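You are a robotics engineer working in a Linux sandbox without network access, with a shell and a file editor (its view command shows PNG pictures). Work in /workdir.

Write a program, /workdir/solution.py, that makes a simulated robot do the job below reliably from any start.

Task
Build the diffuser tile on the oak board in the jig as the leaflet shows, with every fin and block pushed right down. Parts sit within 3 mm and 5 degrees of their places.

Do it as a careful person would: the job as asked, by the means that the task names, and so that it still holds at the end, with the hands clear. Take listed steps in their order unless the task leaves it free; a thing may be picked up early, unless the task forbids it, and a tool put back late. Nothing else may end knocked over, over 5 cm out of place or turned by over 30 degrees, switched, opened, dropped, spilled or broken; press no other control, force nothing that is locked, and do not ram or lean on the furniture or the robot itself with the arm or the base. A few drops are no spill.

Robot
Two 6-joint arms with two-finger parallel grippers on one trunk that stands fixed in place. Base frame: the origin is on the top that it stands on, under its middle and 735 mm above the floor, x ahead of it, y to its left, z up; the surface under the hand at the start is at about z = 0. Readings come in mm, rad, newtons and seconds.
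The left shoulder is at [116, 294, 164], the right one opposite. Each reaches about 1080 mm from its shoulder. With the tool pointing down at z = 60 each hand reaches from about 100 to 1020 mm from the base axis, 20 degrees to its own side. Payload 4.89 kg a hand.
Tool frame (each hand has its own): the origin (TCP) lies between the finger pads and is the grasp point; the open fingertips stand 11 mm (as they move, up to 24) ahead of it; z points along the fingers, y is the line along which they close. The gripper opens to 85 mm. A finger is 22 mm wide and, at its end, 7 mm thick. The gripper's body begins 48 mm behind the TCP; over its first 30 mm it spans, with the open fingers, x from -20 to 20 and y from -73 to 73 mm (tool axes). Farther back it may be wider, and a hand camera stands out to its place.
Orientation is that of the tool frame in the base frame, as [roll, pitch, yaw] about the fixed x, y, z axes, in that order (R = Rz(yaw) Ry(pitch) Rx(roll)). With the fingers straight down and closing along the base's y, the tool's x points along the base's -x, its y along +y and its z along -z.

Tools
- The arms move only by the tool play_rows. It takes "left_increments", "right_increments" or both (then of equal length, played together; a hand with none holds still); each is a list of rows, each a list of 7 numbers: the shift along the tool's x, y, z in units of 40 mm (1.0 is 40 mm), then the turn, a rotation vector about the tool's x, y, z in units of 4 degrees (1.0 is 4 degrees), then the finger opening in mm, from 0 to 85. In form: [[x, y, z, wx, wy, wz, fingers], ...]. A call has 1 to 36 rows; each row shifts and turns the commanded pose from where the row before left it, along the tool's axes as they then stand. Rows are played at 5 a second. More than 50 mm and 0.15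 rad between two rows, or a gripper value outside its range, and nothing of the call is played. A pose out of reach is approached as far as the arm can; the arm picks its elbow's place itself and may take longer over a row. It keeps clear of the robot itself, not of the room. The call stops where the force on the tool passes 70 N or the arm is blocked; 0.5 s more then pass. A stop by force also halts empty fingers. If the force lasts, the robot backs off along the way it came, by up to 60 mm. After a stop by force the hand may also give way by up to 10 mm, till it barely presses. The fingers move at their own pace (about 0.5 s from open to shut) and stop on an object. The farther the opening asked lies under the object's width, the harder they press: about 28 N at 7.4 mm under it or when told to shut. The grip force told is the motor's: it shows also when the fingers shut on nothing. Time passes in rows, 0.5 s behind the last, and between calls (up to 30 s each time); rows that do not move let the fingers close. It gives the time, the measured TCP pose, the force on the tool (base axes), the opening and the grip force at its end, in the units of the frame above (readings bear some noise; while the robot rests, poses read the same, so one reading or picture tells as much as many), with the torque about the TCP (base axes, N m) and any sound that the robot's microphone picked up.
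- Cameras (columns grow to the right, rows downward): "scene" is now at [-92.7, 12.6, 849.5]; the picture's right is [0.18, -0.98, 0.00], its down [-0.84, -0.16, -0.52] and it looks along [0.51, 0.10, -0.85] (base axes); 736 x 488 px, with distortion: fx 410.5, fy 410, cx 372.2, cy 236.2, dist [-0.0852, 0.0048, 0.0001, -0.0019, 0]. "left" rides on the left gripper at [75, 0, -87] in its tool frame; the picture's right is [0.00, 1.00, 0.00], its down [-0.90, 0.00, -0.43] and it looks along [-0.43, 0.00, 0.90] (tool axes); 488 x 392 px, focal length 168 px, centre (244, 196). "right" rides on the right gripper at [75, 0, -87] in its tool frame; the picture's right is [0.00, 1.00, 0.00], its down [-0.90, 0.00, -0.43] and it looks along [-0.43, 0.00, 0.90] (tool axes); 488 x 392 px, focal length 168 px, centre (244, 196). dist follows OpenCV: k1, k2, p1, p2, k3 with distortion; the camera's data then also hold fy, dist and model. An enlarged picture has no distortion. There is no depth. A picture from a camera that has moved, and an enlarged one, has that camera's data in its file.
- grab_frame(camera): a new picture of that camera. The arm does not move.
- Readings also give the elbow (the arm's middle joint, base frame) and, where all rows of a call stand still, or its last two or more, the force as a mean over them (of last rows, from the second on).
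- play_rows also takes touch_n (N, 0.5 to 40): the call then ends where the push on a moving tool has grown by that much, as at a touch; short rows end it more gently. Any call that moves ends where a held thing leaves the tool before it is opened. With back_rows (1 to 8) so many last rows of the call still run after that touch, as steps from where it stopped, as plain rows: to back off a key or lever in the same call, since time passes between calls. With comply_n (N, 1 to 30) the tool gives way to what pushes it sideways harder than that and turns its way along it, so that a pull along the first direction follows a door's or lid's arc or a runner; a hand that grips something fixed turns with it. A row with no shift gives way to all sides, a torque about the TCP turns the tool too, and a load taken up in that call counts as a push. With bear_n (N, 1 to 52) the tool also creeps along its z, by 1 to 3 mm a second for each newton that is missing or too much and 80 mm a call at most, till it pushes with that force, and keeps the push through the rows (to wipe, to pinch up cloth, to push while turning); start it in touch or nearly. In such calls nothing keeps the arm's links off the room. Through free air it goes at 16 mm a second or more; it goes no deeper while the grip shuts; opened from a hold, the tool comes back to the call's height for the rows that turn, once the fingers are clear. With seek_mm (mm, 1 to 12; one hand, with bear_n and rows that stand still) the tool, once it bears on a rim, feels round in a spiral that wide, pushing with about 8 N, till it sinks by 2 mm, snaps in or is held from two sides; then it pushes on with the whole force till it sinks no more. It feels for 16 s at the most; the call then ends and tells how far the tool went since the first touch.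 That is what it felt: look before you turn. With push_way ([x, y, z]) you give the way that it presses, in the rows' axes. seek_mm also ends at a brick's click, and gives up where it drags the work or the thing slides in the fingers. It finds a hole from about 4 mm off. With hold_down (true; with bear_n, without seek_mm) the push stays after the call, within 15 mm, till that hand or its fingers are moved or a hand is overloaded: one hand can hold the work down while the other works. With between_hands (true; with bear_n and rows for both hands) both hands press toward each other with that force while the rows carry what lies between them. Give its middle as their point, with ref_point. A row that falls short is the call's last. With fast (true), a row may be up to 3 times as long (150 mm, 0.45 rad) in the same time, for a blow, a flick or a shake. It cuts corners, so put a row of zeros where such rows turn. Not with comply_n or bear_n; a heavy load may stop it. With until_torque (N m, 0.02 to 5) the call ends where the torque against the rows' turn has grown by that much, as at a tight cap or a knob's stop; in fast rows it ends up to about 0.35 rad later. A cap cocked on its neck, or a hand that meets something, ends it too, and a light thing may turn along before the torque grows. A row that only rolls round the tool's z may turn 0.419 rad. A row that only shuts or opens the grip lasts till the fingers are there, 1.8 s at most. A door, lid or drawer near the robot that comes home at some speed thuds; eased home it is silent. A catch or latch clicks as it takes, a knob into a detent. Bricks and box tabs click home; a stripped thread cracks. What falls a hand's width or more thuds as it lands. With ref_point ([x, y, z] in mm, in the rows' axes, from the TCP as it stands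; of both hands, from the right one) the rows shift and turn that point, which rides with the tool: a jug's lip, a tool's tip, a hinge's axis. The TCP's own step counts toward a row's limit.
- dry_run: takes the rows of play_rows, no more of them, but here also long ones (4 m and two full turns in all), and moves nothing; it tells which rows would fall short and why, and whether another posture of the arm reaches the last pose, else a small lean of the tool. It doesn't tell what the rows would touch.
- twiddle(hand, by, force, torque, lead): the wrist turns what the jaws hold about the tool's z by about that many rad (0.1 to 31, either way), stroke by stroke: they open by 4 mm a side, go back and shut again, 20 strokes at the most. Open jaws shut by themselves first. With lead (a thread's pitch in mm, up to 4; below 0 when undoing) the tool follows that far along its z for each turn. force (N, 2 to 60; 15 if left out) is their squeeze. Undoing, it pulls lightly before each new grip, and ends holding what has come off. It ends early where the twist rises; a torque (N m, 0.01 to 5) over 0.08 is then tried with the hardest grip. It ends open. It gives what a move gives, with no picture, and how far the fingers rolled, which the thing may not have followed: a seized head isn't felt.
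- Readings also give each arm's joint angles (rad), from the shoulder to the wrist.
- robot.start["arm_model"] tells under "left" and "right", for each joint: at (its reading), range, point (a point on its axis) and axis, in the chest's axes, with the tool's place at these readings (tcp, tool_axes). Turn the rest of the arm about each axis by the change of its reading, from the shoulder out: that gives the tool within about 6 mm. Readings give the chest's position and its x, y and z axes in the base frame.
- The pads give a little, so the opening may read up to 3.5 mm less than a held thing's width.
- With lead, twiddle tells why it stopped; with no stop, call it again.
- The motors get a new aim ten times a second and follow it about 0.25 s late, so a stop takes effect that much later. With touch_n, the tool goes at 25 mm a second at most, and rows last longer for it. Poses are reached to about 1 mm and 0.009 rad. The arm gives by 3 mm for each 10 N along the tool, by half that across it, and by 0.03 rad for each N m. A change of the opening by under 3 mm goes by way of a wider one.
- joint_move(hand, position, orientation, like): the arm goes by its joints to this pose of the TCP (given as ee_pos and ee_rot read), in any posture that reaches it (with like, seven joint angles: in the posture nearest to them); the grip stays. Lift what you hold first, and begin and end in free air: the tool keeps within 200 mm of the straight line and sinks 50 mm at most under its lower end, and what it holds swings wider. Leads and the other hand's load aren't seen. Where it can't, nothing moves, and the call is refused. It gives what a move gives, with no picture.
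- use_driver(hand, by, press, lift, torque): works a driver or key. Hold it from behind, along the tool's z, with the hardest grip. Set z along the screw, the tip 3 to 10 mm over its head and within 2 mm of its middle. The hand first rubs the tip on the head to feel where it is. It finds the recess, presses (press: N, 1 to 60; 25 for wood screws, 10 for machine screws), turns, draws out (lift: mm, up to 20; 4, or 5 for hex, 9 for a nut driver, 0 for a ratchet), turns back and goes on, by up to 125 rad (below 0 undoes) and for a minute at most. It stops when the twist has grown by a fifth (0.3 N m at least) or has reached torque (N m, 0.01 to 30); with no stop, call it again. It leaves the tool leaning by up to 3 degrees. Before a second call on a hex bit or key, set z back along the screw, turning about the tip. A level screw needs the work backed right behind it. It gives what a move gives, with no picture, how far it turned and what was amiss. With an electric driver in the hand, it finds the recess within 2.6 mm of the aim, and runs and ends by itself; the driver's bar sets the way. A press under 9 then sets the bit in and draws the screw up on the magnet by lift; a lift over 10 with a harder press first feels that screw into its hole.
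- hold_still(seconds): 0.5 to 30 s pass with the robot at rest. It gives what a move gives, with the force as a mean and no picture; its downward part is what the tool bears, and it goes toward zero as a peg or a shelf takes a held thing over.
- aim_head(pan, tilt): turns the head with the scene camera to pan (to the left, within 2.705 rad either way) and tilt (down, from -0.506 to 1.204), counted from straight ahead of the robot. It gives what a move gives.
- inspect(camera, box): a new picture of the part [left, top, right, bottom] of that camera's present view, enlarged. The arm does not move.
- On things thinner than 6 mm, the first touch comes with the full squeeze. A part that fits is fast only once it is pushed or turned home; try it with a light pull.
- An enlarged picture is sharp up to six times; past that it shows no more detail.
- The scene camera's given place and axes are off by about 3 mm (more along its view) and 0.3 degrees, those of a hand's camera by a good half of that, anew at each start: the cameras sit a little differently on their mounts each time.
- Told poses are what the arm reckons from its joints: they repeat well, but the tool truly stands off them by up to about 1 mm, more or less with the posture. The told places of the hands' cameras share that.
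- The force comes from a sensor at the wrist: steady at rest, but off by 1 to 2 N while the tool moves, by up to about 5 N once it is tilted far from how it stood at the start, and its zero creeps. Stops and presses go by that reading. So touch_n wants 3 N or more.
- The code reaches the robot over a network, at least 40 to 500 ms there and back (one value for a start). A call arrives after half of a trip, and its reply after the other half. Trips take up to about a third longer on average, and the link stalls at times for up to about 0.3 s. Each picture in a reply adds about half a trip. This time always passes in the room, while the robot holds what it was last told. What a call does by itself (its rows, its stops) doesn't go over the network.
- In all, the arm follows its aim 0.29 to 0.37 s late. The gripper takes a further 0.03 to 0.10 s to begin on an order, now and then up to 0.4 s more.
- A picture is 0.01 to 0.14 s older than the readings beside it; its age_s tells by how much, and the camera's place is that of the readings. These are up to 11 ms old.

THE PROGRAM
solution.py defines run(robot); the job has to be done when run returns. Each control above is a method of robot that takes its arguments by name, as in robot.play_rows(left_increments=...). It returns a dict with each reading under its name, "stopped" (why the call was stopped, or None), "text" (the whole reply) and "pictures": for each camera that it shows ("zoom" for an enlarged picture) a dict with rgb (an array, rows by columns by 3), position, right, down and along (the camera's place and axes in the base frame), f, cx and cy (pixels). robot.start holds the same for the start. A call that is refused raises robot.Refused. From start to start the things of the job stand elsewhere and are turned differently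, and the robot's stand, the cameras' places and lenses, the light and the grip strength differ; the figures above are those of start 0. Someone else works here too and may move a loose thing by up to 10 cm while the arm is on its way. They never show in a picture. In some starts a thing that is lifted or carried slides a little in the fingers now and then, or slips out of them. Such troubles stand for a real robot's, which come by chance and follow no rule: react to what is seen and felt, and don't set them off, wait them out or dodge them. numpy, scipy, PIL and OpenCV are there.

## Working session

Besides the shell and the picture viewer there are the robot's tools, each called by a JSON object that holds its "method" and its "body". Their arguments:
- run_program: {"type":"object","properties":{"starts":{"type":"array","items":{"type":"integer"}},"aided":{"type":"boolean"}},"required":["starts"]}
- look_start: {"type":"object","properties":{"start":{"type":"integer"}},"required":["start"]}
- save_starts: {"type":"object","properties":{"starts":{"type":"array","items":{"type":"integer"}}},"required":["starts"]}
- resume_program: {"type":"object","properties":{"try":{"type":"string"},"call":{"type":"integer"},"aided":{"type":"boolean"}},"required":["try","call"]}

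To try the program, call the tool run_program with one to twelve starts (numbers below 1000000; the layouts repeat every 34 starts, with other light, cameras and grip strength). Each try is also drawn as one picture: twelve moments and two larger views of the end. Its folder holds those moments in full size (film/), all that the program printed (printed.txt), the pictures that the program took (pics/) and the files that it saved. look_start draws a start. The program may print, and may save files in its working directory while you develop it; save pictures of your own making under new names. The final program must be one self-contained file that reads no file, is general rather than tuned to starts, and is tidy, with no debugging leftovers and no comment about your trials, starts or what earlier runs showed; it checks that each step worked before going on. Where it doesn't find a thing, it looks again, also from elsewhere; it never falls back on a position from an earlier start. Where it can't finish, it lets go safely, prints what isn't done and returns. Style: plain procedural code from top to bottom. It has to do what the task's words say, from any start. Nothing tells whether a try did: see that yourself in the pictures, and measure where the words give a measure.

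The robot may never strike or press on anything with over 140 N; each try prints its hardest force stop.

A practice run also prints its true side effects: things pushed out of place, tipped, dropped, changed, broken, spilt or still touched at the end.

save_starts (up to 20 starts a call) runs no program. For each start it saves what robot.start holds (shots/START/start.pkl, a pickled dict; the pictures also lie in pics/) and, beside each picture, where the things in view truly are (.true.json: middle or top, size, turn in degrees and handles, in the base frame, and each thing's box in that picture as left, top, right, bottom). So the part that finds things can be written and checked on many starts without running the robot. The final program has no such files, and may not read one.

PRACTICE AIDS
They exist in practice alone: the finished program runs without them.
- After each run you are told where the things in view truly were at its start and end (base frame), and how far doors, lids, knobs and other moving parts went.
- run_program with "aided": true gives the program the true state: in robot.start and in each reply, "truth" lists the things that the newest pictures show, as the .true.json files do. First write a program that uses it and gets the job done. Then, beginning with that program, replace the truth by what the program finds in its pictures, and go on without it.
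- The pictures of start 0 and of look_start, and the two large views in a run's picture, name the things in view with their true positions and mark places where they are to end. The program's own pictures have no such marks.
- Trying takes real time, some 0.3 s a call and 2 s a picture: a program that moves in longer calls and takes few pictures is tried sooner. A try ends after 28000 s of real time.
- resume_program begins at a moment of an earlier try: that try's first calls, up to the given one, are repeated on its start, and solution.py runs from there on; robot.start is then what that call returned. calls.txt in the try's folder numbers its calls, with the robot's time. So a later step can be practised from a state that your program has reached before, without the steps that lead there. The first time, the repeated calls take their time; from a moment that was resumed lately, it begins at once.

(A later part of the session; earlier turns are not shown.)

```bash
cd /workdir; cat src/50_job.py
```

```text
# ---------------------------------------------------------------- choosing a grasp
# A stance is the box that a part fills when one of its faces is down: its pose, its size, and the part's pose in it.

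HOVER = 80
UPRIGHT, ON_ITS_SIDE = [(0, 0, 0)], [(np.pi / 2, 0, 0), (-np.pi / 2, 0, 0), (0, np.pi / 2, 0)]
PITCHES = np.radians([0, 15, -15, 30, -30, 45, -45, 53, -53, 60, -60, 67, -67])
SKEWS = np.radians([0, 8, -8, 16, -16, 24, -24])


def stands_well(part):
    return part.pose[2, 2] > 0.999 and part.pose[2, 3] < RACK_FLOOR + 1 and part.misses < 2


def lies_flat(part):
    return part.kind in FINS and abs(part.pose[2, 1]) > 0.9999 and middle_of(part)[2] < 4


def stances(part, tips):
    size = np.array(SIZE[part.kind])
    alike = [turn(0, 0, k * np.pi) for k in range(2)]
    if part.kind in BLOCKS:
        alike = [flip @ turn(0, 0, k * np.pi / 2) for flip in (np.eye(4), shift(0, 0, size[2]) @ turn(np.pi, 0, 0)) for k in range(4)]
    for tip, same in itertools.product(tips, alike):
        extent = np.abs(turn(*tip)[:3, :3] @ size).round()
        lie = shift(0, 0, extent[2] / 2) @ turn(*tip) @ shift(0, 0, -size[2] / 2)
        if extent[2] < 100:
            yield part.pose @ same @ inverse(lie), extent, lie


def grip_on(size, pitch=0, offset=0):
    """The tool's pose in the frame of a box that it holds by the top, closing along the box's y."""
    _, width, height = size
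    depth = 2 if height < 10 else 20 if width < 10 else 15
    return shift(offset, 0, height - depth) @ turn(0, pitch, 0) @ DOWN @ shift(0, 0, -fingertip(width))


def backed(tool, by):
    """The pose moved as nearly upward as it can be without moving along the line on which the fingers close."""
    way = np.array([0, 0, 1]) - tool[2, 1] * tool[:3, 1]
    return shift(*by * way / np.linalg.norm(way)) @ tool


def grasp_plans(job, hand, part, tips=UPRIGHT, varied=False):
    """The ways in which a hand can take a part, each with what it costs; varied ones may be slanting or off its middle."""
    plans, now = [], posture_of(hand, job.aim[hand])
    pitches, skews = (PITCHES, SKEWS) if varied and part.kind in BLOCKS and tips is UPRIGHT else ([0], [0])
    offsets = (0, PITCH, -PITCH) if varied and part.kind in FINS else [0]
    for (frame, size, lie), pitch, skew, offset in itertools.product(stances(part, tips), pitches, skews, offsets):
        grip = grip_on(size, pitch, offset)
        tool = shift(*frame[:3, 3]) @ turn(0, 0, skew) @ shift(*-frame[:3, 3]) @ frame @ grip
        if tool[2, 2] < -0.3 and abs(tool[2, 1]) < 0.82:
            cost = (60 * max(abs(pitch), np.arccos(min(-tool[2, 2], 1))) + 200 * abs(skew)
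                    + 60 * (bool(offset) != (size[2] < 10)))
            plans.append(Record(hand=hand, part=part, size=size, grip=grip, pose=inverse(grip) @ lie, tool=tool, cost=cost,
                                spares=(30, 22) if any(skews) else (22, 14 if size[1] < 10 else 10)))
    for _, group in itertools.groupby(sorted(plans, key=lambda plan: plan.size[1]), key=lambda plan: plan.size[1]):
        group = list(group)
        postures = np.array([[posture_of(hand, backed(plan.tool, rise)) for rise in (0, HOVER / 2, HOVER)] for plan in group])
        openings = np.minimum(group[0].size[1] + np.array(group[0].spares), 85)
        gaps = [clearance(job, hand, postures.reshape(-1, 6), opening, skip=part).reshape(-1, 3) for opening in openings]
        for plan, ends, wide, narrow in zip(group, postures, *gaps):
            plan.opening, gap = (openings[0], wide) if wide.min() > 3 else (openings[1], narrow)
            plan.gap, plan.headroom = gap.min(), gap[2]
            failures = sum(failed == hand and np.abs(tool - plan.tool).max() < 8 and tool[:3, 0] @ plan.tool[:3, 0] > 0.9
                           for failed, tool in job.failures)
            plan.cost += (0.1 * distance(plan.tool, job.aim[hand]) + 6 * abs(ends[0, 5] - now[5]) + 15 * (wide.min() <= 3)
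                          - 3 * min(plan.gap, 8) - min(plan.headroom, 25) + 100 * failures)
    least = 1 - min(part.stuck, 3)
    return sorted((plan for plan in plans if plan.gap > least and plan.headroom > 1), key=lambda plan: plan.cost)


def onward_plans(job, part):
    """The grasps with which the work goes on from where a part rests on the table."""
    if part.pose[2, 2] > 0.9:
        return [plan for hand in job.builders for plan in grasp_plans(job, hand, part)]
    return [plan for hand in SIDE for plan in grasp_plans(job, hand, part, ON_ITS_SIDE if part.kind in FINS else UPRIGHT, True)]


def room_around(job, part, points):
    """How far each point is from the robot's feet and from the nearest thing other than the part."""
    feet = np.vstack([POST, *map(pedestal, SIDE)])
    rooms = [(carry(inverse(thing.pose), points) @ WAYS.T - (thing.corners @ WAYS.T).max(0)).max(-1)
             for thing in without(job.fixtures + job.parts, part)]
    return np.min([*rooms, (np.linalg.norm(points[..., None, :] - feet[:, :3], axis=-1) - feet[:, 3]).min(-1) - 30], 0)


def resting_place(job, hold):
    """The tool's pose that puts a held part on a free spot from which the work can go on; or None."""
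    hand, part = hold.hand, hold.part
    places = carry(job.board, grid(np.arange(-480, 481, 30), np.arange(-330, 121, 30), [0]))
    places = places[(shades_at(job.views, places[:, None] + ring(70, 70, 0, 3)) == TABLE).any(0).all(1)]
    places = places[np.min([np.linalg.norm((places - shoulder(side))[:, :2], axis=1) for side in SIDE], 0) > 280]
    room = np.minimum(room_around(job, part, places + (0, 0, 10)), 80 if part.kind in BLOCKS else 110)
    cost = np.linalg.norm(places - (0.7 * job.board + 0.3 * part.pose)[:3, 3], axis=1) - 10 * room
    before = part.pose
    for k in [k for k in np.argsort(cost) if room[k] > 40][:80]:
        tools = [spot(*places[k, :2], 0, yaw_of(job.aim[hand]) + np.pi + turned * np.pi / 6) @ hold.grip
                 for turned in sorted(range(-5, 7), key=abs)]
        low, near, high = (clearance(job, hand, np.array([posture_of(hand, raised(tool, rise)) for tool in tools]),
                                     hold.size[1] + 16, hold if rise else None, part) for rise in (0, 15, HOVER))
        for tool in itertools.compress(tools, (low > 2) & (near > 11) & (high > 20)):
            part.pose = tool @ hold.pose
            onward = onward_plans(job, part)
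            part.pose = before
            if any(plan.headroom > 25 for plan in onward):
                return tool
    return None


def choose_grasp(job, parts):
    """A straight grasp by a building hand if there is one, else any that can bring a part to a better place."""
    plans = [plan for part in filter(stands_well, parts) for hand in job.builders for plan in grasp_plans(job, hand, part)]
    if plans:
        return Record(**vars(min(plans, key=lambda plan: plan.cost)), rest=None)
    for tips in (UPRIGHT, ON_ITS_SIDE):
        plans = [plan for part in parts for hand in SIDE for plan in grasp_plans(job, hand, part, tips, True)]
        for plan in sorted(plans, key=lambda plan: plan.cost)[:8]:
            plan.rest = resting_place(job, plan)
            if plan.rest is not None:
                return plan
    return None


# ---------------------------------------------------------------- handling parts

def look_closely(job, plan):
    """Looks at a standing part from above it, and brings its place and those of the blocks around it up to date."""
    hand, part, count = plan.hand, plan.part, len(job.parts)
    job.opening[hand] = max(plan.opening, 40)
    go(job, hand, backed(plan.tool, HOVER), [plan.tool])
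    _, below, ahead = carry(inverse(job.aim[hand] @ MOUNT), part.pose[:3, 3])
    view = look(job, hand, np.add(CLOSE_WINDOW, np.array([0, 1, 0, 1]) * (50 if below > 0.1 * ahead else 0)).tolist())
    hide_leaflets(job, [view])
    if part.kind in FINS:
        pose = find_fin(view, part.kind, plan.tool @ plan.pose)
        part.pose, seen = (part.pose, []) if pose is None else (pose, [part])
    else:
        seen = find_blocks(job, [view], part.pose, (132, 132), (1.5, 4))
        seen = [other for other in seen if other.kind == part.kind and distance(other.pose, part.pose) < 25]
    for other in seen:
        other.seen_from = job.aim[hand]
    if not seen and len(without(job.parts, part)) < count:
        part.lost, part.misses = True, part.misses + 1
        job.parts = without(job.parts, part) + [part]
    else:
        job.failures.pop()


def just_seen(job, plan):
    """Whether the hand stands over the part, and has not moved since it saw it."""
    step = inverse(job.aim[plan.hand]) @ backed(plan.tool, HOVER)
    return plan.part.seen_from is job.aim[plan.hand] and np.abs(step[:3, 3]).max() < 25 and step[0, 0] > 0.85


def grasp(job, plan):
    """Goes down over a part, shuts the fingers on it and lifts it."""
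    hand, part, tool = plan.hand, plan.part, plan.tool
    part.seen_from, part.lost = None, not stands_well(part)
    job.opening[hand] = plan.opening
    settle(job, hand, backed(tool, HOVER - 12))
    if plan.size[2] < 10:
        straight(job, hand, backed(tool, 12), 5, touch_n=8)
        if straight(job, hand, backed(tool, -12), 1.5, touch_n=4):
            straight(job, hand, backed(job.aim[hand], fingertip(plan.size[1]) - fingertip(plan.opening) + 0.5))
        tool = job.aim[hand]
    elif straight(job, hand, tool, 5, touch_n=8):
        raise Setback("the fingers met something on the way down")
    elif np.abs(tool_pose(job.reading, hand) - tool)[:3, 3].max() > 3:
        raise Setback(f"the arm does not get down to the {part.kind} part")
    set_fingers(job, hand, 0)
    if abs(job.reading[hand + "_width"] - plan.size[1] + 0.75) > 3:
        part.lost = True
        raise Setback(f"the fingers did not close on the {part.kind} part")
    job.failures.pop()
    part.pose, plan.pose = plan.tool @ plan.pose, inverse(tool) @ plan.tool @ plan.pose
    job.load[hand], plan.tool, part.presses, part.stuck = plan, tool, 0, 0
    play(job, hand, [backed(tool, rise) for rise in (4, 12, 24, 40, 60, HOVER)])


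def let_go(job, hand, spare):
    load, job.load[hand] = job.load[hand], None
    load.part.pose = job.aim[hand] @ load.pose
    set_fingers(job, hand, min(load.size[1] + spare, 85))


def set_down(job, hand, rest):
    """Lowers what the hand holds till it touches, and lets go of it."""
    load = job.load[hand]
    go(job, hand, raised(rest, HOVER), [rest])
    straight(job, hand, raised(rest, 20), 5, touch_n=5)
    if job.aim[hand][2, 3] < rest[2, 3] + 21:
        straight(job, hand, raised(rest, -10), 3, touch_n=5)
    landed = raised(job.aim[hand], rest[2, 3] - job.aim[hand][2, 3]) @ load.pose
    early = job.aim[hand][2, 3] > rest[2, 3] + 14
    let_go(job, hand, 16)
    load.part.pose, load.part.misses = landed, 0
    load.part.pose = levelled(load.part)
    load.part.lost = early or not stands_well(load.part)
    straight(job, hand, raised(rest, HOVER), 20)


def hand_over(job, giver):
    """Passes a fin that is held across its width to the other hand, which takes it by its top."""
    taker, load = OTHER[giver], job.load[giver]
    size, options = np.array(SIZE[load.part.kind]), []
    for x, yaw, facing, half_turns in grid((520, 440, 600), (0, 0.25, -0.25, 0.5, -0.5), (0, 1), (0, 1)):
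        fin = spot(x, 0, 340, yaw) @ turn(SIDE[giver] * np.pi / 4, 0, 0) @ turn(0, 0, facing * np.pi)
        giving, taking = fin @ inverse(load.pose), fin @ turn(0, 0, half_turns * np.pi) @ grip_on(size)
        if giving[2, 2] < 0:
            gap = min(room_for(job, hand, [tool, tool @ shift(0, 0, -100)], 62, skip=load.part)
                      for hand, tool in ((giver, giving), (taker, taking)))
            options.append((abs(posture_of(taker, taking)[5]) + abs(yaw) - min(gap, 35), giving, taking))
    _, giving, taking = min(options, key=lambda option: option[0])
    go(job, giver, giving)
    load.part.pose, job.opening[taker] = giving @ load.pose, 28
    travel(job, taker, taking @ shift(0, 0, -100))
    if not straight(job, taker, taking, 5, touch_n=8):
        set_fingers(job, taker, 0)
    if abs(job.reading[taker + "_width"] - size[1]) > 3:
        set_fingers(job, taker, 28)
        straight(job, taker, taking @ shift(0, 0, -100))
        raise Setback("the other hand did not get hold of the fin")
    let_go(job, giver, 22)
    job.load[taker] = Record(hand=taker, part=load.part, size=size, grip=grip_on(size), pose=inverse(grip_on(size)), tool=None)
    straight(job, giver, giving @ shift(0, 0, -100))


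def drag(job, part):
    """Slides a part that the fingers cannot get round toward more room, with the fingertips on its top."""
    frame, size, _ = max(stances(part, UPRIGHT + ON_ITS_SIDE), key=lambda stance: stance[0][2, 2])
    top, rim = carry(frame, size * (0, 0, 1)), carry(frame, ring(size[0], size[1], size[2], 5))
    moves = [np.array([np.cos(a), np.sin(a), 0]) for a in np.arange(16) * np.pi / 8]
    move = 45 * max(moves, key=lambda move: np.minimum(room_around(job, part, rim + move * np.c_[[10, 25, 45]][:, None]), 25).sum())
    opening = 60 if part.kind in FINS else 14
    tools = [spot(*top, yaw_of(frame) + k * np.pi / 2) @ DOWN @ shift(0, 0, -fingertip(opening)) for k in (1, 3)]
    gap, hand, tool = max(((room_for(job, hand, [raised(tool, 4), shift(*move) @ raised(tool, 4), raised(tool, HOVER)], opening,
                                     skip=part), hand, tool) for hand in SIDE for tool in tools), key=lambda option: option[0])
    if gap > 1:
        job.opening[hand] = opening
        go(job, hand, raised(tool, HOVER), [tool])
        if straight(job, hand, raised(tool, -8), 4, touch_n=4):
            straight(job, hand, shift(*move) @ job.aim[hand], 4, bear_n=7)
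            part.pose = shift(*move) @ part.pose
        straight(job, hand, raised(job.aim[hand], HOVER), 15)


def free_hands(job):
    """After a setback: lifts both hands, and puts what one still holds on the table or back where it came from."""
    for hand in SIDE:
        if not job.load[hand] and job.opening[hand] == 0:
            set_fingers(job, hand, min(job.reading[hand + "_width"] + 14, 85))
        if job.aim[hand][2, 3] < 149:
            straight(job, hand, raised(job.aim[hand], 150 - job.aim[hand][2, 3]), 15)
    for load in filter(None, list(job.load.values())):
        rests = [rest for rest in (resting_place(job, load), load.tool) if rest is not None]
        if not rests:
            raise Setback("there is no room to put the part down")
        set_down(job, load.hand, rests[0])
        load.part.lost = True


# ---------------------------------------------------------------- building

def push(job, hand, goal, force):
    """Goes down to a pose, and on after each touch for as long as that gains ground; gives what is left to go."""
    for _ in range(5):
        before = job.aim[hand][2, 3]
        if not straight(job, hand, raised(job.aim[hand], goal[2, 3] - before), 3, touch_n=force):
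            break
        if before - job.aim[hand][2, 3] < 0.6 or job.aim[hand][2, 3] - goal[2, 3] < 3.5:
            break
    return tool_pose(job.reading, hand)[2, 3] - goal[2, 3]


def press(job, hand, top, force):
    """Shuts the fingers and presses with their tips on a point; gives how far above it they came to rest."""
    point = spot(*top[:3, 3], yaw_of(job.aim[hand]) + np.pi) @ DOWN @ shift(0, 0, -fingertip(0))
    above = raised(point, job.aim[hand][2, 3] - point[2, 3])
    job.opening[hand] = 0
    play(job, hand, [between(job.aim[hand], above, k / 4) for k in range(1, 5)])
    return push(job, hand, raised(point, -3), force) - 3


def rub(job, hand, along):
    """Slides the pressing fingertips to and fro, so that a fin whose end rides on the end of its groove drops in."""
    offsets = np.interp(np.arange(1, 31), (0, 3, 8, 15, 25, 30), (0, 4, -4, 7, -7, 0))
    play(job, hand, [shift(*offset * along) @ job.aim[hand] for offset in offsets], bear_n=8)


def seat_tools(job, hand, step, part=None):
    """The poses of the tool that holds the step's part in its seat, the handiest first; those without room are left out."""
    options = []
    for half_turns in (0, 1):
        tool = job.boards.get(hand, job.board) @ step.seat @ turn(0, 0, half_turns * np.pi) @ grip_on(SIZE[step.kind])
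        low = raised(tool, max(LATTICE_TOP + 24 - tool[2, 3], 0) + 12)
        gap = room_for(job, hand, [low, raised(low, HOVER)], 0, skip=part)
        swing = abs(posture_of(hand, low)[5] - posture_of(hand, job.aim[hand])[5])
        if gap > 2:
            options.append((4 * swing - 2 * min(gap, 12), tool))
    return [tool for _, tool in sorted(options, key=lambda option: option[0])]


def go_over_seat(job, hand, step, part):
    """Takes the hand to a height over the seat at which its part clears the tile; gives the tool's pose in the seat."""
    tools = seat_tools(job, hand, step, part)
    if not tools:
        raise Setback("the seat is out of reach")
    go(job, hand, raised(tools[0], 100 - step.seat[2, 3]), [raised(tools[0], 60 - step.seat[2, 3])])
    return tools[0]


def insert(job, hand, step):
    """Sets the held part into its seat, feeling for the way in if it stands on the rim, and lets go of it."""
    home = go_over_seat(job, hand, step, job.load[hand].part)
    rim = (BOARD_TOP if step.kind == "birch" else LATTICE_TOP) - step.seat[2, 3]
    tips = home[2, 3] - fingertip(SIZE[step.kind][1]) - job.boards[hand][2, 3]
    end = max(LATTICE_TOP + 1.5 - tips, -2) if step.kind in BLOCKS else -2
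    caught = {"birch": 3.5, "walnut": 16}.get(step.kind, rim - 5)
    settle(job, hand, raised(home, rim + 16))
    above = push(job, hand, raised(home, end), 12) + end
    if above > caught:
        play(job, hand, [job.aim[hand]] * 3, bear_n=12, seek_mm=4)
        above = job.aim[hand][2, 3] - home[2, 3]
    if above > (rim + 10 if step.kind == "birch" else caught):
        raise Setback(f"the {step.name} does not go in")
    let_go(job, hand, 18 if step.kind in FINS else 10)


def press_home(job, hand, step, part):
    """Presses the part right down with the fingertips, and checks by their height that it is."""
    part.lost, part.presses = True, part.presses + 1
    top = job.boards[hand] @ step.seat @ shift(0, 0, SIZE[step.kind][2])
    straight(job, hand, raised(job.aim[hand], max(top[2, 3] + 34 - job.aim[hand][2, 3], 26)), 15)
    for force in (12, 25, 38):
        proud = press(job, hand, top, force)
        if step.kind == "birch" and 1.2 < proud < 8:
            rub(job, hand, top[:3, 0])
            proud = press(job, hand, top, force)
        if not 1.2 < proud < 20:
            break
    straight(job, hand, raised(job.aim[hand], 130 - job.aim[hand][2, 3]))
    if abs(proud) > 1.8:
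        raise Setback(f"the {step.name} is not right down")


def in_seat(job, part, step):
    """Whether a part that fell or was let go may stand in the step's seat, and wants pressing rather than taking out."""
    seated = new_part(step.kind, job.board @ step.seat)
    x, y, z = middle_of(part) - middle_of(seated)
    axes = np.abs(inverse(seated.pose) @ part.pose)
    if part.kind != step.kind or np.hypot(x, y) > 7 or axes[2, 2] < 0.97 or (part.kind in FINS and axes[0, 0] < 0.99):
        return False
    return part.presses == 0 if part.lost else z < 17 and (part.presses < 2 or part.kind == "walnut")


def carry_out(job, step, plan):
    """Takes a part to its seat or to a better place; one that stands is first looked at. Gives the part once it is seated."""
    hand, part, flat = plan.hand, plan.part, lies_flat(plan.part)
    job.failures.append((hand, plan.tool))  # counts against this grasp until it has worked
    if not stands_well(part):
        job.opening[hand] = plan.opening
        go(job, hand, backed(plan.tool, HOVER), [plan.tool])
    elif not just_seen(job, plan):
        return look_closely(job, plan)
    for other in itertools.filterfalse(stands_well, job.parts):
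        other.lost = other.lost or distance(other.pose, part.pose) < 130
    grasp(job, plan)
    if plan.rest is None:
        insert(job, hand, step)
        press_home(job, hand, step, part)
        return part
    if flat and plan.grip[0, 3]:
        hand_over(job, hand)
        hand, plan.rest = OTHER[hand], resting_place(job, job.load[OTHER[hand]])
    if plan.rest is None:
        raise Setback("there is no room to stand the fin")
    return set_down(job, hand, plan.rest)


def work_toward(job, step):
    """Does the next thing that the step needs; gives the part once it is right down in its seat."""
    for part in job.parts:
        if in_seat(job, part, step):
            job.opening[job.builders[0]] = 0
            go_over_seat(job, job.builders[0], step, part)
            press_home(job, job.builders[0], step, part)
            return part
    for part in job.parts:
        if part.lost:
            return locate(job, part)
    for parts in ([part for part in job.parts if not stands_well(part)], [part for part in job.parts if part.kind == step.kind]):
        plan = choose_grasp(job, parts)
        if plan:
            return carry_out(job, step, plan)
        for part in parts:
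            if part.stuck < 5:
                part.stuck, part.lost = part.stuck + 1, True
                return drag(job, part) if part.stuck > 1 else None
    return look_for(job, step.kind)


def do_step(job, step):
    job.builders = [hand for hand in job.boards if seat_tools(job, hand, step)] or list(job.boards)
    setbacks, tidy = 0, True
    for _ in range(90):
        try:
            if not tidy:
                free_hands(job)
            tidy, part = True, work_toward(job, step)
        except Setback as setback:
            print(f"{step.name}: {setback}")
            setbacks, tidy, part = setbacks + 1, False, None
        if part:
            job.parts = without(job.parts, part)
            job.fixtures.append(new_part(step.kind, job.board @ step.seat))
            return
        if setbacks > 12:
            break
    raise Setback(f"gave up on the {step.name}")


def build_steps():
    steps = [Record(kind="birch", name=f"birch fin {k + 1}", seat=shift(0, -y, BOARD_TOP - GROOVE_DEPTH)) for k, y in enumerate(LANES)]
    steps += [Record(kind="walnut", name=f"walnut fin {k + 1}", seat=spot(x, 0, BOARD_TOP, np.pi / 2)) for k, x in enumerate(LANES)]
    for (row, kinds), y in zip(ROWS.items(), (PITCH, 0, -PITCH)):
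        steps += [Record(kind=kind, name=f"{kind} block of the {row} row",
                         seat=spot((kinds.index(kind) - 1) * PITCH, y, BOARD_TOP, np.pi / 2)) for kind in BLOCKS]
    return steps


def choose_builders(job, steps):
    """The hand that gets to most of the work, and the other one too if there is a fin or a seat that only it gets to."""
    seats = {hand: np.array([bool(seat_tools(job, hand, step)) for step in steps]) for hand in SIDE}
    parts = {hand: np.array([bool(grasp_plans(job, hand, part)) for part in job.parts]) for hand in SIDE}
    fins = np.array([part.kind in FINS for part in job.parts])
    first = max(SIDE, key=lambda hand: 10 * seats[hand].sum() + parts[hand] @ (1 + 2 * fins)
                - np.linalg.norm(job.board[:3, 3] - shoulder(hand)) / 1000)
    second = OTHER[first]
    return [second, first] if (seats[second] > seats[first]).any() or (parts[second] > parts[first])[fins].any() else [first]


def finish(job):
    """Leaves both hands empty and clear of the work."""
    for _ in range(3):
        try:
            free_hands(job)
            for hand in SIDE:
                straight(job, hand, raised(job.aim[hand], max(200 - job.aim[hand][2, 3], 0)))
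            return
        except Setback as setback:
            print(f"While clearing the hands: {setback}")


def run(robot):
    job = Record(robot=robot, reading=robot.start, aim={hand: tool_pose(robot.start, hand) for hand in SIDE},
                 opening=dict.fromkeys(SIDE, 85), load=dict.fromkeys(SIDE), mount=dict.fromkeys(SIDE, MOUNT),
                 tints={hand: [] for hand in SIDE}, leaflets=[], fixtures=[], parts=[], failures=[], searches=0,
                 boards={}, room_behind=TABLE_BEHIND)
    steps = build_steps()
    try:
        survey(job)
        for hand in choose_builders(job, steps):
            if not any(calibrate(job, hand, height) for height in (140, 170, 125)):
                raise Setback("the grooves were not made out")
        while steps:
            do_step(job, steps[0])
            steps.pop(0)
        print("The tile is built.")
    except (Setback, robot.Refused) as setback:
        print(f"Stopped: {setback}. Not done: {', '.join(step.name for step in steps)}.")
    finish(job)
```

```bash
cd /workdir; cat src/10_arm.py src/20_motion.py
```

```text
# ---------------------------------------------------------------- the arms and the room they need
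# A posture is (heading, reach, height, pitch, lean, roll): the wrist's place in the arm's plane and its three angles.

SIDE = {"left": 1, "right": -1}
OTHER = {"left": "right", "right": "left"}
UPPER_ARM, FOREARM, WRIST_LINK, WRIST_OFFSET, HAND = 425, 392, 100, 134, 242
AMPLE = 50
LEAFLET = np.array([[x, y, z] for x in (-210, 210) for y, z in ((-97, 0), (54, 265), (97, 0))], float)
WAYS = np.vstack([np.delete(grid(*[(-1, 0, 1)] * 3), 13, 0), grid((-1, 0, 1), [-0.87], [0.495]), [[0, 0.987, 0.16]]])
WAYS /= np.linalg.norm(WAYS, axis=1, keepdims=True)
POST = np.vstack([grid([0], [0], (10, 35), [52]), grid([0], [0], [70], [32]),
                  grid(np.linspace(-115, 56, 12), (-16, 16), [100], [19]),
                  np.linspace((-10, 0, 125, 27), (-145, 0, 720, 27), 24), [(-135, 0, 780, 70), (-100, 0, 850, 75)]])


def shoulder(hand):
    return np.array([60.0, 420.0 * SIDE[hand], 164.0])


def fingertip(opening):
    """How far the fingertips stand ahead of the TCP."""
    return np.interp(opening, (0, 28, 40, 60, 85), (24, 23.7, 22.5, 19, 11))


def posture_of(hand, tool):
    x, y, z = tool[:3, 3] - HAND * tool[:3, 2] - shoulder(hand)
    reach = np.sqrt(max(x * x + y * y - WRIST_OFFSET ** 2, 1))
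    heading = (np.arctan2(y, x) + SIDE[hand] * np.arctan2(WRIST_OFFSET, reach) + np.pi) % (2 * np.pi) - np.pi
    angles = Rotation.from_matrix((turn(0, 0, -heading) @ tool @ DOWN)[:3, :3]).as_euler("YXZ")
    return np.array([heading, reach, z, *angles])


def skeleton(hand, postures):
    """For many postures: points along the arm, the tool's poses, and the angle that the tightest joint has to spare."""
    heading, reach, height, pitch, lean, roll = postures.T
    out, rise = reach - WRIST_LINK * np.cos(pitch), height + WRIST_LINK * np.sin(pitch)
    elbow = np.arccos(np.clip((out ** 2 + rise ** 2 - UPPER_ARM ** 2 - FOREARM ** 2) / (2 * UPPER_ARM * FOREARM), -1, 1))
    lift = np.arctan2(out, rise) - np.arctan2(FOREARM * np.sin(elbow), UPPER_ARM + FOREARM * np.cos(elbow))
    joints = np.stack([heading, lift, elbow, lift + elbow - pitch, lean, roll], 1)
    spare = np.minimum(joints - (-2.9, -1.6, 0.22, -1.1, -1.1, -3.04), (2.9, 1.9, 2.72, 4.7, 1.1, 3.04) - joints).min(1)
    plane = Rotation.from_rotvec(np.outer(heading, (0, 0, 1)))
    knee = UPPER_ARM * np.sin(lift), UPPER_ARM * np.cos(lift)
    stations = [(0, 0, 0), (0, 0, 142), (*knee, 138), (*knee, 7), (out, rise, 7), (out, rise, WRIST_OFFSET),
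                (reach, height, WRIST_OFFSET)]
    points = [shoulder(hand) + plane.apply(np.stack(np.broadcast_arrays(d, -SIDE[hand] * n, z, heading)[:3], 1))
              for d, z, n in stations]
    tools = np.tile(np.eye(4), (len(postures), 1, 1))
    tools[:, :3, :3] = (plane * Rotation.from_euler("YXZ", postures[:, 3:])).as_matrix() @ DOWN[:3, :3]
    tools[:, :3, 3] = points[-1] + HAND * tools[:, :3, 2]
    return points, tools, spare


def hand_balls(opening, load):
    """Balls (x, y, z, radius) in the tool's frame that fill the hand and what it holds."""
    tip, side = fingertip(opening), opening / 2
    balls = [grid((-7, 0, 7), (-side - 4, side + 4), (tip - 4, tip - 12), [5]),
             grid((-6, 6), (-side - 5, side + 5), (tip - 22, tip - 32), [7]),
             grid([0], (-side - 12, side + 12), [tip - 52], [18]), grid([0], (-50, 50), [-66], [24]),
             grid([0], [0], (-88, -125, -165, -205), [42]), [(80, 0, -98, 30)]]
    if load:
        length, width, height = SIZE[load.part.kind]
        points = grid(np.linspace(-length / 2, length / 2, 7), (-width / 2, width / 2), (0, height))
        balls.append(np.c_[carry(load.pose, points), np.full(len(points), 2)])
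    return np.vstack(balls)


def arm_balls(hand, postures, opening, load=None):
    """Centres and radii of balls that fill the arm; the first TRUNK_BALLS are its shoulder and upper arm."""
    points, tools, spare = skeleton(hand, postures)
    links = ((2, 64), (8, 54), (3, 60), (8, 44), (3, 48), (2, 48))
    centres = [a + (b - a) * (k + 1) / count for a, b, (count, _) in zip(points, points[1:], links) for k in range(count)]
    radii = [radius for count, radius in links for _ in range(count)]
    held = hand_balls(opening, load)
    carried = np.einsum("nij,mj->nmi", tools[:, :3, :3], held[:, :3]) + tools[:, None, :3, 3]
    return np.concatenate([np.stack(centres, 1), carried], 1), np.r_[radii, held[:, 3]], spare


TRUNK_BALLS, LINK_BALLS = 10, 26


def pedestal(hand):
    return grid(*shoulder(hand)[:2, None], (20, 65, 115, 164), [72])


def standing_balls(job, hand):
    centres, radii, _ = arm_balls(hand, posture_of(hand, job.aim[hand])[None], job.opening[hand])
    return np.c_[centres[0], radii]


def ball_gaps(centres, radii, others, other_radii):
    apart = np.linalg.norm(centres[:, :, None] - others[..., None, :, :], axis=-1)
    return (apart - radii[:, None] - other_radii).min((1, 2))


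def clearance(job, hand, postures, opening, load=None, skip=None, berth=None):
    """The least gap around the arm in each posture, up to AMPLE; the other arm counts only with a berth to be given to it."""
    centres, radii, spare = arm_balls(hand, postures, opening, load)
    gaps = np.minimum(np.minimum(centres[..., 2], centres[..., 0] + job.room_behind) - radii, AMPLE)
    all_radii = np.broadcast_to(radii, gaps.shape)
    for thing in job.fixtures + job.parts:
        if thing is not skip and not (load and thing is load.part):
            local = carry(inverse(thing.pose), centres)
            near = (np.abs(local) < np.abs(thing.corners).max(0) + radii[:, None] + AMPLE).all(-1)
            outside = (local[near] @ WAYS.T - (thing.corners @ WAYS.T).max(0)).max(1)
            gaps[near] = np.minimum(gaps[near], outside - all_radii[near])
    robot = [POST, pedestal(OTHER[hand]) + (0, 0, 0, 22)] + ([standing_balls(job, OTHER[hand]) + (0, 0, 0, berth)] if berth else [])
    robot, own = np.vstack(robot), pedestal(hand)
    hand_part = centres[:, LINK_BALLS - 2:], radii[LINK_BALLS - 2:]
    return np.min([gaps.min(1), 250 * spare, ball_gaps(centres, radii, robot[:, :3], robot[:, 3]),
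                   ball_gaps(*hand_part, own[:, :3], own[:, 3] + 10),
                   ball_gaps(*hand_part, centres[:, :TRUNK_BALLS], radii[:TRUNK_BALLS] + 10)], 0)


def room_for(job, hand, tools, opening, **options):
    """The least gap over these poses of the tool, once the other arm has made way."""
    return clearance(job, hand, np.array([posture_of(hand, tool) for tool in tools]), opening, **options).min()


# ---------------------------------------------------------------- moving

def tool_pose(reading, hand):
    pose = shift(*reading[hand + "_ee_pos"])
    pose[:3, :3] = Rotation.from_euler("xyz", reading[hand + "_ee_rot"]).as_matrix()
    return pose


def play(job, hand, tools, **options):
    """Plays the poses as rows. Returns whether a touch ended them; any other stop is a setback, as is a lost load."""
    for first in range(0, len(tools), 36):
        batch = [job.aim[hand], *tools[first:first + 36]]
        steps = [inverse(a) @ b for a, b in zip(batch, batch[1:])]
        rows = [np.r_[step[:3, 3] / 40, np.degrees(twist(step)) / 4, job.opening[hand]].tolist() for step in steps]
        job.reading = job.robot.play_rows(**{hand + "_increments": rows}, **options)
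        reached, stopped, load = tool_pose(job.reading, hand), job.reading["stopped"], job.load[hand]
        astray = np.linalg.norm(reached[:3, 3] - batch[-1][:3, 3]) > 12
        job.aim[hand] = reached if stopped or astray or "bear_n" in options else batch[-1]
        if load and job.reading[hand + "_width"] < load.size[1] - 4:
            load.part.pose, load.part.lost, job.load[hand] = reached @ load.pose, True, None
            raise Setback(f"the {load.part.kind} part slipped out of the fingers")
        if stopped and ("as much as was asked" in stopped or "seek_mm" in options):
            return True
        if stopped:
            raise Setback(stopped)
        if astray:
            break
    return False


def straight(job, hand, goal, stride=30, **options):
    step = inverse(job.aim[hand]) @ goal
    count = int(max(np.linalg.norm(step[:3, 3]) / stride, np.linalg.norm(twist(step)) / 0.12)) + 1
    return play(job, hand, [between(job.aim[hand], goal, (k + 1) / count) for k in range(count)], **options)


def set_fingers(job, hand, opening):
    if opening != job.opening[hand]:
        job.opening[hand] = opening
        play(job, hand, [job.aim[hand]] * 3)


def settle(job, hand, goal):
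    """Goes the last short way to a pose in free air, and corrects the aim by what the arm reports."""
    for _ in range(3):
        if not np.allclose(job.aim[hand], goal, atol=1e-4):
            straight(job, hand, goal)
        reached = tool_pose(job.reading, hand)
        job.aim[hand] = between(goal, reached, 0.7)
        if np.abs(reached - goal)[:3, 3].max() < 0.8 and np.linalg.norm(twist(inverse(goal) @ reached)) < 0.012:
            return


def leg(a, b, stride):
    """Postures from a to b, so close that no part of the hand goes much over stride from one to the next."""
    swing, reach, height, pitch, lean, roll = b - a
    travel = np.linalg.norm([swing * (max(a[1], b[1]) + WRIST_OFFSET), reach, height]) + HAND * np.hypot(pitch, lean)
    count = int(max(travel, 320 * (abs(swing + roll) + np.hypot(pitch, lean))) / stride) + 1
    return a + (b - a) * np.arange(1, count + 1)[:, None] / count


def stopovers(start, goal):
    """Postures to try on the way: above both ends at growing heights, then others at random."""
    for rise, end in itertools.product((0, 30, 70, 130, 220), (start, goal)):
        yield np.r_[end[:2], max(min(start[2], 400), min(goal[2], 400)) + rise, end[3:]]
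    chance = np.random.default_rng(0)
    for attempt in range(900):
        share = np.clip(chance.uniform(-0.4, 1.4, 6), 0, 1)
        spread = np.array([0.5, 150, 150, 0.15, 0.15, 0.5]) * min(0.2 + attempt / 200, 1.3)
        yield start + (goal - start) * share + chance.normal(0, spread) + (0, 0, 50, 0, 0, 0)


def route(job, hand, goal, berth):
    """Poses that lead the hand to a posture without touching anything, or None."""
    def gaps(*postures):
        return clearance(job, hand, np.vstack(postures), job.opening[hand], job.load[hand], berth=berth)

    def free(a, b):
        found = gaps(a, leg(a, b, 15))
        along = np.arange(len(found)) / 2
        return (found >= np.minimum(np.minimum(found[0] + along, found[-1] + along[::-1]) - 2, 10)).all()

    def poses(stops):
        return list(skeleton(hand, np.vstack([np.vstack([leg(a, b, 42), b]) for a, b in zip(stops, stops[1:])]))[1])

    start = posture_of(hand, job.aim[hand])
    if gaps(goal)[0] <= 0:
        return None
    if free(start, goal):
        return poses([start, goal])
    sides = [[start]], [[goal]]
    for stop in stopovers(start, goal):
        if gaps(stop)[0] > 10:
            joined = []
            for ways in sides:
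                nearest = sorted(ways, key=lambda way: 12 * len(way) + len(leg(way[-1], stop, 42)))[:3]
                way = next((way for way in nearest if free(way[-1], stop)), None)
                if way:
                    ways.append(way + [stop])
                    joined.append(ways[-1])
            if len(joined) == 2:
                return poses(joined[0] + joined[1][-2::-1])
    return None


def follow(job, hand, goal):
    """Takes the hand to a posture, giving the other arm a wider berth whenever the robot stops short; says if it got there."""
    for berth in (15, 50, 80):
        tools = route(job, hand, goal, berth)
        if tools is None:
            break
        play(job, hand, tools)
        if job.aim[hand] is tools[-1]:
            return True
    return False


def make_way(job, hand, postures):
    """Stands the other arm upright, facing so that this one has room for these postures."""
    other = OTHER[hand]
    centres, radii, _ = arm_balls(hand, postures, 85)
    now = posture_of(other, job.aim[other])

    def gap(posture):
        balls, sizes, _ = arm_balls(other, posture[None], 85)
        return min(ball_gaps(centres, radii, balls[0], sizes).min(), 70)

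    if now[2] > 650 and gap(now) >= 70:
        return
    stands = [np.array([now[0] + swing, reach, 716, 0, 0, 0]) for swing in np.arange(-12, 13) / 4 for reach in (170, 280)]
    stands = (stand for stand in sorted(stands, key=lambda s: 10 * abs(s[0] - now[0]) + s[1] / 100 - gap(s))
              if clearance(job, other, leg(np.r_[now[0], stand[1:]], stand, 20), 85).min() > 5)
    for stand in itertools.islice(stands, 8):
        if follow(job, other, stand):
            return


def travel(job, hand, goal):
    """Takes the hand through free air to a pose."""
    if not follow(job, hand, posture_of(hand, goal)):
        raise Setback("no free way")
    settle(job, hand, goal)
```

```bash
cd /workdir; cat src/45_locate.py; cat w/lg.sh w/ed.py w/mk.py w/fitstate.py; ls; ls tries 2>/dev/null | tail -20
```

```text
# ---------------------------------------------------------------- finding a part that may lie any way up

WIDE_WINDOW = (104, 0, 384, 225)
SLOT_WIDTH, SLOT_DEPTH, RACK_TOP = 6.6, 20, 20


def middle_of(part):
    return carry(part.pose, np.array([0, 0, SIZE[part.kind][2] / 2]))


def marks_on(kind):
    """Points about a part's middle: on its edges, with their axis and the normals beside them, on its faces, and inside."""
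    half, unit = np.array(SIZE[kind]) / 2, np.eye(3)
    edges, faces = [], []
    if kind in BLOCKS:
        for (a, b, c), s, t in itertools.product(((0, 1, 2), (1, 2, 0), (2, 0, 1)), (-1, 1), (-1, 1)):
            edges += [(half * (share * unit[a] + s * unit[b] + t * unit[c]), a, s * unit[b], t * unit[c]) for share in (-0.6, 0, 0.6)]
            faces += [(half * (side * unit[a] + 0.7 * s * unit[b] + 0.7 * t * unit[c]), side * unit[a], half[b] * half[c])
                      for side in (-1, 1)]
    else:
        up = unit[2] * (1 if kind == "birch" else -1)
        for side in (unit[1], -unit[1]):
            plain, slotted = side * half - up * half, side * half + up * half
            edges += [(plain + x * unit[0], 0, side, -up) for x in (-76, -52, -20, 20, 52, 76)]
            edges += [(slotted + x * unit[0], 0, side, up) for x in (-78, -56, -38, 0, 38, 56, 78)]
            for way in (unit[0], -unit[0]):
                edges += [((side + way + share * up) * half, 2, side, way) for share in (-0.7, -0.25, 0.25, 0.7)]
                edges += [(slotted + x * unit[0] + way * SLOT_WIDTH / 2 - up * SLOT_DEPTH / 2, 2, side, side) for x in LANES]
            faces += [((side + share * up) * half + x * unit[0], side, half[0] * half[2] / 2.5)
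                      for x in (-79, -47, 0, 47, 79) for share in (-0.75, 0.75)]
        faces += [(way * half + x * unit[0], way, half[0] * half[1]) for x in (-79, -47, 47, 79) for way in (up, -up)]
    inner = grid((-75, -55, -39, -8, 8, 39, 55, 75), [0], (-14, 0, 14)) if kind in FINS else grid(*np.outer(half - 3, (-1, 0, 1)))
    points, axes, normals, others = (np.array(column) for column in zip(*edges))
    spots, facing, areas = (np.array(column) for column in zip(*faces))
    return Record(points=np.vstack([points, points + 3 * (normals + others), spots]), axes=axes, others=others,
                  normals=np.vstack([normals, facing]), depths=(np.vstack([points, spots]) * np.vstack([normals, facing])).sum(1),
                  areas=areas / (4 * np.prod(np.sort(half)[1:])), inner=inner, half=half)


def unexplained(job, view, kind, part=None):
    """Pixels that have this kind's colour, and those of them that no other known thing accounts for."""
    if kind in FINS:
        own = np.isin(view.shades, (WOOD, SHADE["yellow"], SHADE["red"]))
        alike = [thing for thing in job.fixtures + job.parts if thing.kind not in ("door", "teal")]
    else:
        own = wood_as_yellow(job, view).shades == SHADE[kind]
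        alike = [thing for thing in job.fixtures + job.parts if thing.kind == kind]
    return own, own & ~silhouettes(view, [swollen(thing, 5) for thing in without(alike, part)])


def evidence(job, view, part):
    """Adds to a view how far each pixel is from an edge in each of eight directions, and what its colour says for the part."""
    picture = cv2.GaussianBlur(np.sqrt(view.rgb.astype(np.float32) + 4), (0, 0), 1.1)
    across, down = (cv2.Sobel(picture, cv2.CV_32F, dx, 1 - dx) for dx in (1, 0))
    strongest = np.hypot(across, down).argmax(2)[..., None]
    across, down = (np.take_along_axis(slope, strongest, 2)[..., 0] for slope in (across, down))
    lines = (cv2.Canny((100 * across).astype(np.int16), (100 * down).astype(np.int16), 80, 150, L2gradient=True) > 0)
    lines &= view.shades != UNSEEN
    direction = np.arctan2(across, -down)
    view.gaps = [cv2.distanceTransform(np.uint8(~lines | (np.cos(2 * direction - k * np.pi / 4) < 0.75)), cv2.DIST_L2, 3)
                 for k in range(8)]
    own, fresh = unexplained(job, view, part.kind, part)
    fins = silhouettes(view, [swollen(thing, 1) for thing in without(job.fixtures + job.parts, part) if thing.kind in FINS])
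    colour = np.select([fresh, own | (view.shades <= UNKNOWN), fins & (view.shades == WOOD)], [1.0, 0.0, -0.2], -1.5)
    view.colour = np.pad(cv2.GaussianBlur(colour, (0, 0), 1.5), 1)


def height_map(job, part, middle, rack):
    """The tops of the known things on a 1 mm grid of 600 x 600 about a point, with the racks taken to be that high."""
    heights = np.zeros((600, 600), np.float32)
    for thing in without(job.fixtures + job.parts, part):
        if thing.kind not in ("leaflet", "door"):
            corners = carry(thing.pose, box(124, 128, rack) if thing.kind == "rack" else thing.corners)
            outline = cv2.convexHull((corners[:, 1::-1] - middle[1::-1] + 300).round().astype(np.int32))
            heights = np.maximum(heights, cv2.fillConvexPoly(np.zeros_like(heights), outline, corners[:, 2].max()))
    return lambda points: heights[tuple(np.moveaxis(np.clip(points[..., :2] - middle[:2] + 300.5, 0, 599).astype(int), -1, 0))]


def pose_scores(views, marks, turns, middles, heights, supports):
    """How well each pose's edges lie on edges and its outline on its colour, less what it sinks into things or floats."""
    inner = marks.inner @ turns.transpose(0, 2, 1) + middles[:, None]
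    scores = (-0.1 * np.clip(heights(inner) - inner[..., 2], 0, 10).mean(1)
              - 0.01 * np.clip((inner[..., 2] - supports(inner)).min(1) - 9, 0, 20))
    count = len(marks.axes)
    for view in views:
        camera = inverse(view.tool @ view.mount)
        axes, centres = (camera[:3, :3] @ turns).transpose(0, 2, 1), carry(camera, middles)
        local = marks.points @ axes + centres[:, None]
        rays = local[..., :2] / local[..., 2:]
        pixels = np.clip(rays * view.f + view.centre + 1.5, 0, np.array(view.colour.shape[::-1]) - 1).astype(int)
        columns, rows = pixels[..., 0], pixels[..., 1]
        eye = -np.einsum("nij,nj->ni", axes, centres)
        facing = eye @ marks.normals.T - marks.depths
        shown = np.add(facing[:, :count] > 0, eye @ marks.others.T > (marks.points[:count] * marks.others).sum(1), dtype=int)
        along = axes[:, marks.axes, :2] - rays[:, :count] * axes[:, marks.axes, 2:]
        direction = np.round(np.arctan2(along[..., 1], along[..., 0]) * 8 / np.pi).astype(int) % 8
        colour = view.colour[rows[:, count:], columns[:, count:]]
        on_edges = view.nearness[direction, rows[:, :count], columns[:, :count]] * (shown > 0)
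        spilling = np.maximum(colour[:, :count], 0) * (shown == 1)
        on_colour = (colour[:, count:] * np.maximum(facing[:, count:], 0)) @ marks.areas / np.linalg.norm(eye, axis=1)
        scores += ((on_edges - 0.7 * spilling).mean(1) / 0.7 + 0.3 * on_colour) / len(views)
    return scores


def resting_poses(part, marks, supports, count, chance):
    """Random turns and middles in which the part might have come to rest near its pose."""
    def sometimes(share, values):
        return values * (chance.random(count) < share)

    quarter = chance.choice((-1, 0, 1), count) * np.pi / 2
    spread = (0.6, 0.15) if part.kind in FINS else (0.5, 0.5)
    angles = np.c_[yaw_of(part.pose) + chance.normal(0, 0.15, count) + sometimes(0.5, chance.uniform(-np.pi, np.pi, count)),
                   sometimes(0.4, chance.normal(0, spread[1], count)), quarter + sometimes(0.5, chance.normal(0, spread[0], count))]
    turns = Rotation.from_euler("ZYX", angles).as_matrix()
    middles = middle_of(part) + chance.normal(0, 1, (count, 3)) * chance.choice((25, 60), (count, 1))
    feet = middles + (turns @ (chance.uniform(-1, 1, (count, 3, 1)) * marks.half[:, None]))[..., 0]
    middles[:, 2] = supports(feet) + np.abs(turns[:, 2]) @ marks.half
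    return turns, middles


def fit_part(job, views, part):
    """The best of many random poses, each bettered in ever smaller steps; gives the pose and its score."""
    chance, marks = np.random.default_rng(0), marks_on(part.kind)
    heights, supports = (height_map(job, part, middle_of(part), rack) for rack in (RACK_FLOOR, RACK_TOP))
    turns, middles = resting_poses(part, marks, supports, 90000, chance)
    for view in views:
        evidence(job, view, part)
    for keep, stride, blur in ((600, 4, 8), (200, 3, 6), (60, 2, 4), (20, 1.2, 3), (8, 0.6, 2.5), (4, 0.3, 2.5)):
        for view in views:
            near = [np.exp(-np.minimum(gap / blur, 9) ** 2) for gap in view.gaps]
            view.nearness = np.array([np.pad((each - cv2.blur(each, (41, 41)) - 0.1) * (view.shades != UNSEEN), 1) for each in near])
        scores = np.concatenate([pose_scores(views, marks, turns[k:k + 5000], middles[k:k + 5000], heights, supports)
                                 for k in range(0, len(turns), 5000)])
        best = np.argsort(-scores)[:keep]
        turns, middles, tries = turns[best], middles[best], min(6000 // keep, 150)
        for _ in range(6):
            steps = chance.normal(0, stride, (keep, tries, 6)) * (chance.random((keep, tries, 6)) < 0.5)
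            spins = steps[..., 3:] / np.hypot(marks.half[[1, 2, 0]], marks.half[[2, 0, 1]])
            steps[:, 0], spins[:, :5] = 0, np.vstack([(0, 0, 0), np.eye(3) * np.pi / (2 - (part.kind in FINS)), (0, 0, 0)])
            steps[:, 4, 0] *= 8
            new_turns = turns[:, None] @ Rotation.from_rotvec(spins.reshape(-1, 3)).as_matrix().reshape(keep, tries, 3, 3)
            new_middles = middles[:, None] + steps[..., :3] @ turns.transpose(0, 2, 1)
            scores = pose_scores(views, marks, new_turns.reshape(-1, 3, 3), new_middles.reshape(-1, 3), heights,
                                 supports).reshape(keep, tries)
            best = np.arange(keep), scores.argmax(1)
            turns, middles, scores = new_turns[best], new_middles[best], scores[best]
    pose = shift(*middles[scores.argmax()])
    pose[:3, :3] = turns[scores.argmax()]
    return pose @ shift(0, 0, -marks.half[2]), scores.max()


def levelled(part):
    """The part's pose, made exact if it lies squarely on the table or stands in a rack."""
    half = np.array(SIZE[part.kind]) / 2
    pose = part.pose @ shift(0, 0, half[2])
    if part.kind in BLOCKS and pose[2, 2] < 0:
        pose = pose @ turn(np.pi, 0, 0)
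    axis = np.abs(pose[2, :3]).argmax()
    lean = np.cross(pose[:3, axis] * np.sign(pose[2, axis]), (0, 0, 1))
    wobble = np.delete(np.abs(pose[2, :3]) * half, axis).max()
    for floor in (0, RACK_FLOOR) if part.kind in FINS and axis == 2 else (0,):
        if wobble < 4.5 and np.linalg.norm(lean) < 0.17 and abs(pose[2, 3] - half[axis] - floor) < 3.5:
            pose = shift(*pose[:2, 3], floor + half[axis]) @ turn(*lean) @ shift(*-pose[:3, 3]) @ pose
            break
    return pose @ shift(0, 0, -half[2])


def locate(job, part):
    """Finds a part near where it was last known to be, from three sides; forgets it if it is not there."""
    for attempt in range(3):
        point = np.r_[middle_of(part)[:2], 20]
        bearings = yaw_of(part.pose) + np.pi / 2 + attempt + np.arange(3) * 2 * np.pi / 3
        views = [look_at(job, point, job.builders[0], 170 + 50 * attempt, 80 * np.array([np.cos(a), np.sin(a)]), WIDE_WINDOW)
                 for a in bearings]
        views = [view for view in views if view]
        if len(views) > 1:
            hide_leaflets(job, views)
            pose, score = fit_part(job, views, part)
            if score > (0.3 if part.kind in FINS else 0.36) and on_table(job, pose):
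                part.pose, part.lost = pose, False
                part.pose = levelled(part)
                if np.linalg.norm((middle_of(part) - point)[:2]) < 80:
                    return
    if part.lost:
        job.parts = without(job.parts, part)


def look_for(job, kind):
    """Looks over the next stretch of the table for a missing part."""
    if job.searches >= 30:
        raise Setback(f"no {kind} part is found that a hand can take")
    y, x = grid((-60, -240), (0, -300, 300, -550, 550))[job.searches % 10]
    hand = job.builders[0] if job.searches // 10 % 2 == 0 else OTHER[job.builders[0]]
    job.searches += 1
    view = look_at(job, carry(job.board, np.array([x, y, 0])), hand, 330)
    if view is None:
        return
    hide_leaflets(job, [view])
    if kind in BLOCKS:
        find_blocks(job, [view], job.board @ shift(x, y, 0), (330, 330), (3, 6))
    camera = view.tool @ view.mount
    _, _, blobs, centres = cv2.connectedComponentsWithStats(np.uint8(unexplained(job, view, kind)[1]))
    for k in np.argsort(-blobs[1:, cv2.CC_STAT_AREA])[:3] + 1:
        ray = camera[:3, :3] @ np.r_[(centres[k] - view.centre) / view.f, 1]
        place = spot(*(camera[:3, 3] + ray * (15 - camera[2, 3]) / ray[2])[:2], 0, 0)
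        if blobs[k, cv2.CC_STAT_AREA] > 100 and ray[2] < -0.6 and on_table(job, place):
            job.parts.append(new_part(kind, place))
            job.parts[-1].lost = True
            return


# w/lg.sh RUN [from to] [all]
f=/workdir/runs/$1/log.txt
grep "^\[" $f | awk -v a=${2:-0} -v b=${3:-9999} '{s=$0; sub(/^\[ */,"",s); n=s+0; if(n>=a&&n<=b) print}' | if [ -n "$4" ]; then cat; else grep -v "\] play \|\] push"; fi | sed "s/'name': //; s/'centre': //; s/'size': \[[^]]*\], //; s/'foot_top_z': //" | cut -c1-${W:-200}
import sys
def rep(f,old,new,cnt=1):
    p='/workdir/'+(f if '/' in f else 'src/'+f); s=open(p).read()
    assert s.count(old)>=1,('missing',f,old[:60])
    assert cnt==0 or s.count(old)==cnt,('count',s.count(old),old[:60])
    open(p,'w').write(s.replace(old,new))
def cut(f,a,b,new):
    p='/workdir/'+(f if '/' in f else 'src/'+f); s=open(p).read()
    i=s.index(a); j=s.index(b,i+1) if b else len(s)
    open(p,'w').write(s[:i]+new+s[j:])
# usage: python w/mk.py snippet.py [state.pkl] : src + dev + snippet (which defines _run(robot)); STATE holds the unpickled state
import sys,glob,base64,zlib
src=''.join(open(f).read() for f in sorted(glob.glob('/workdir/src/*.py')))+open('/workdir/w/dev.py').read()
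if len(sys.argv)>2:
    src+="\nimport base64\nSTATE=pickle.loads(zlib.decompress(base64.b64decode('%s')))\n"%base64.b64encode(zlib.compress(open(sys.argv[2],'rb').read(),9)).decode()
src+='\n'+open(sys.argv[1]).read()
open('/workdir/solution.py','w').write(src); print(len(src))
# fitstate.py RUN lastpic : state of the job at that fit, with the fit applied -> w/st.pkl
exec(open('/workdir/w/off.py').read())
import zlib
S,F=pickle.load(open(f'/workdir/runs/{sys.argv[1]}/states.pkl','rb'))
if sys.argv[2][0]=='#':
    f=[f for f in F if f['pics'][-1]==int(sys.argv[2][1:])][0]
    job=pickle.loads(f['state']); p=job.parts[f['index']]; p.pose,p.lost=f['pose'],False; p.pose=levelled(p)
else: job=pickle.loads(S[int(sys.argv[2])])
job.views=pickle.loads(zlib.decompress(S['views']))
pickle.dump(job,open('/workdir/w/st.pkl','wb'))
pics
runs
shots
solution.py
src
start0
w
```

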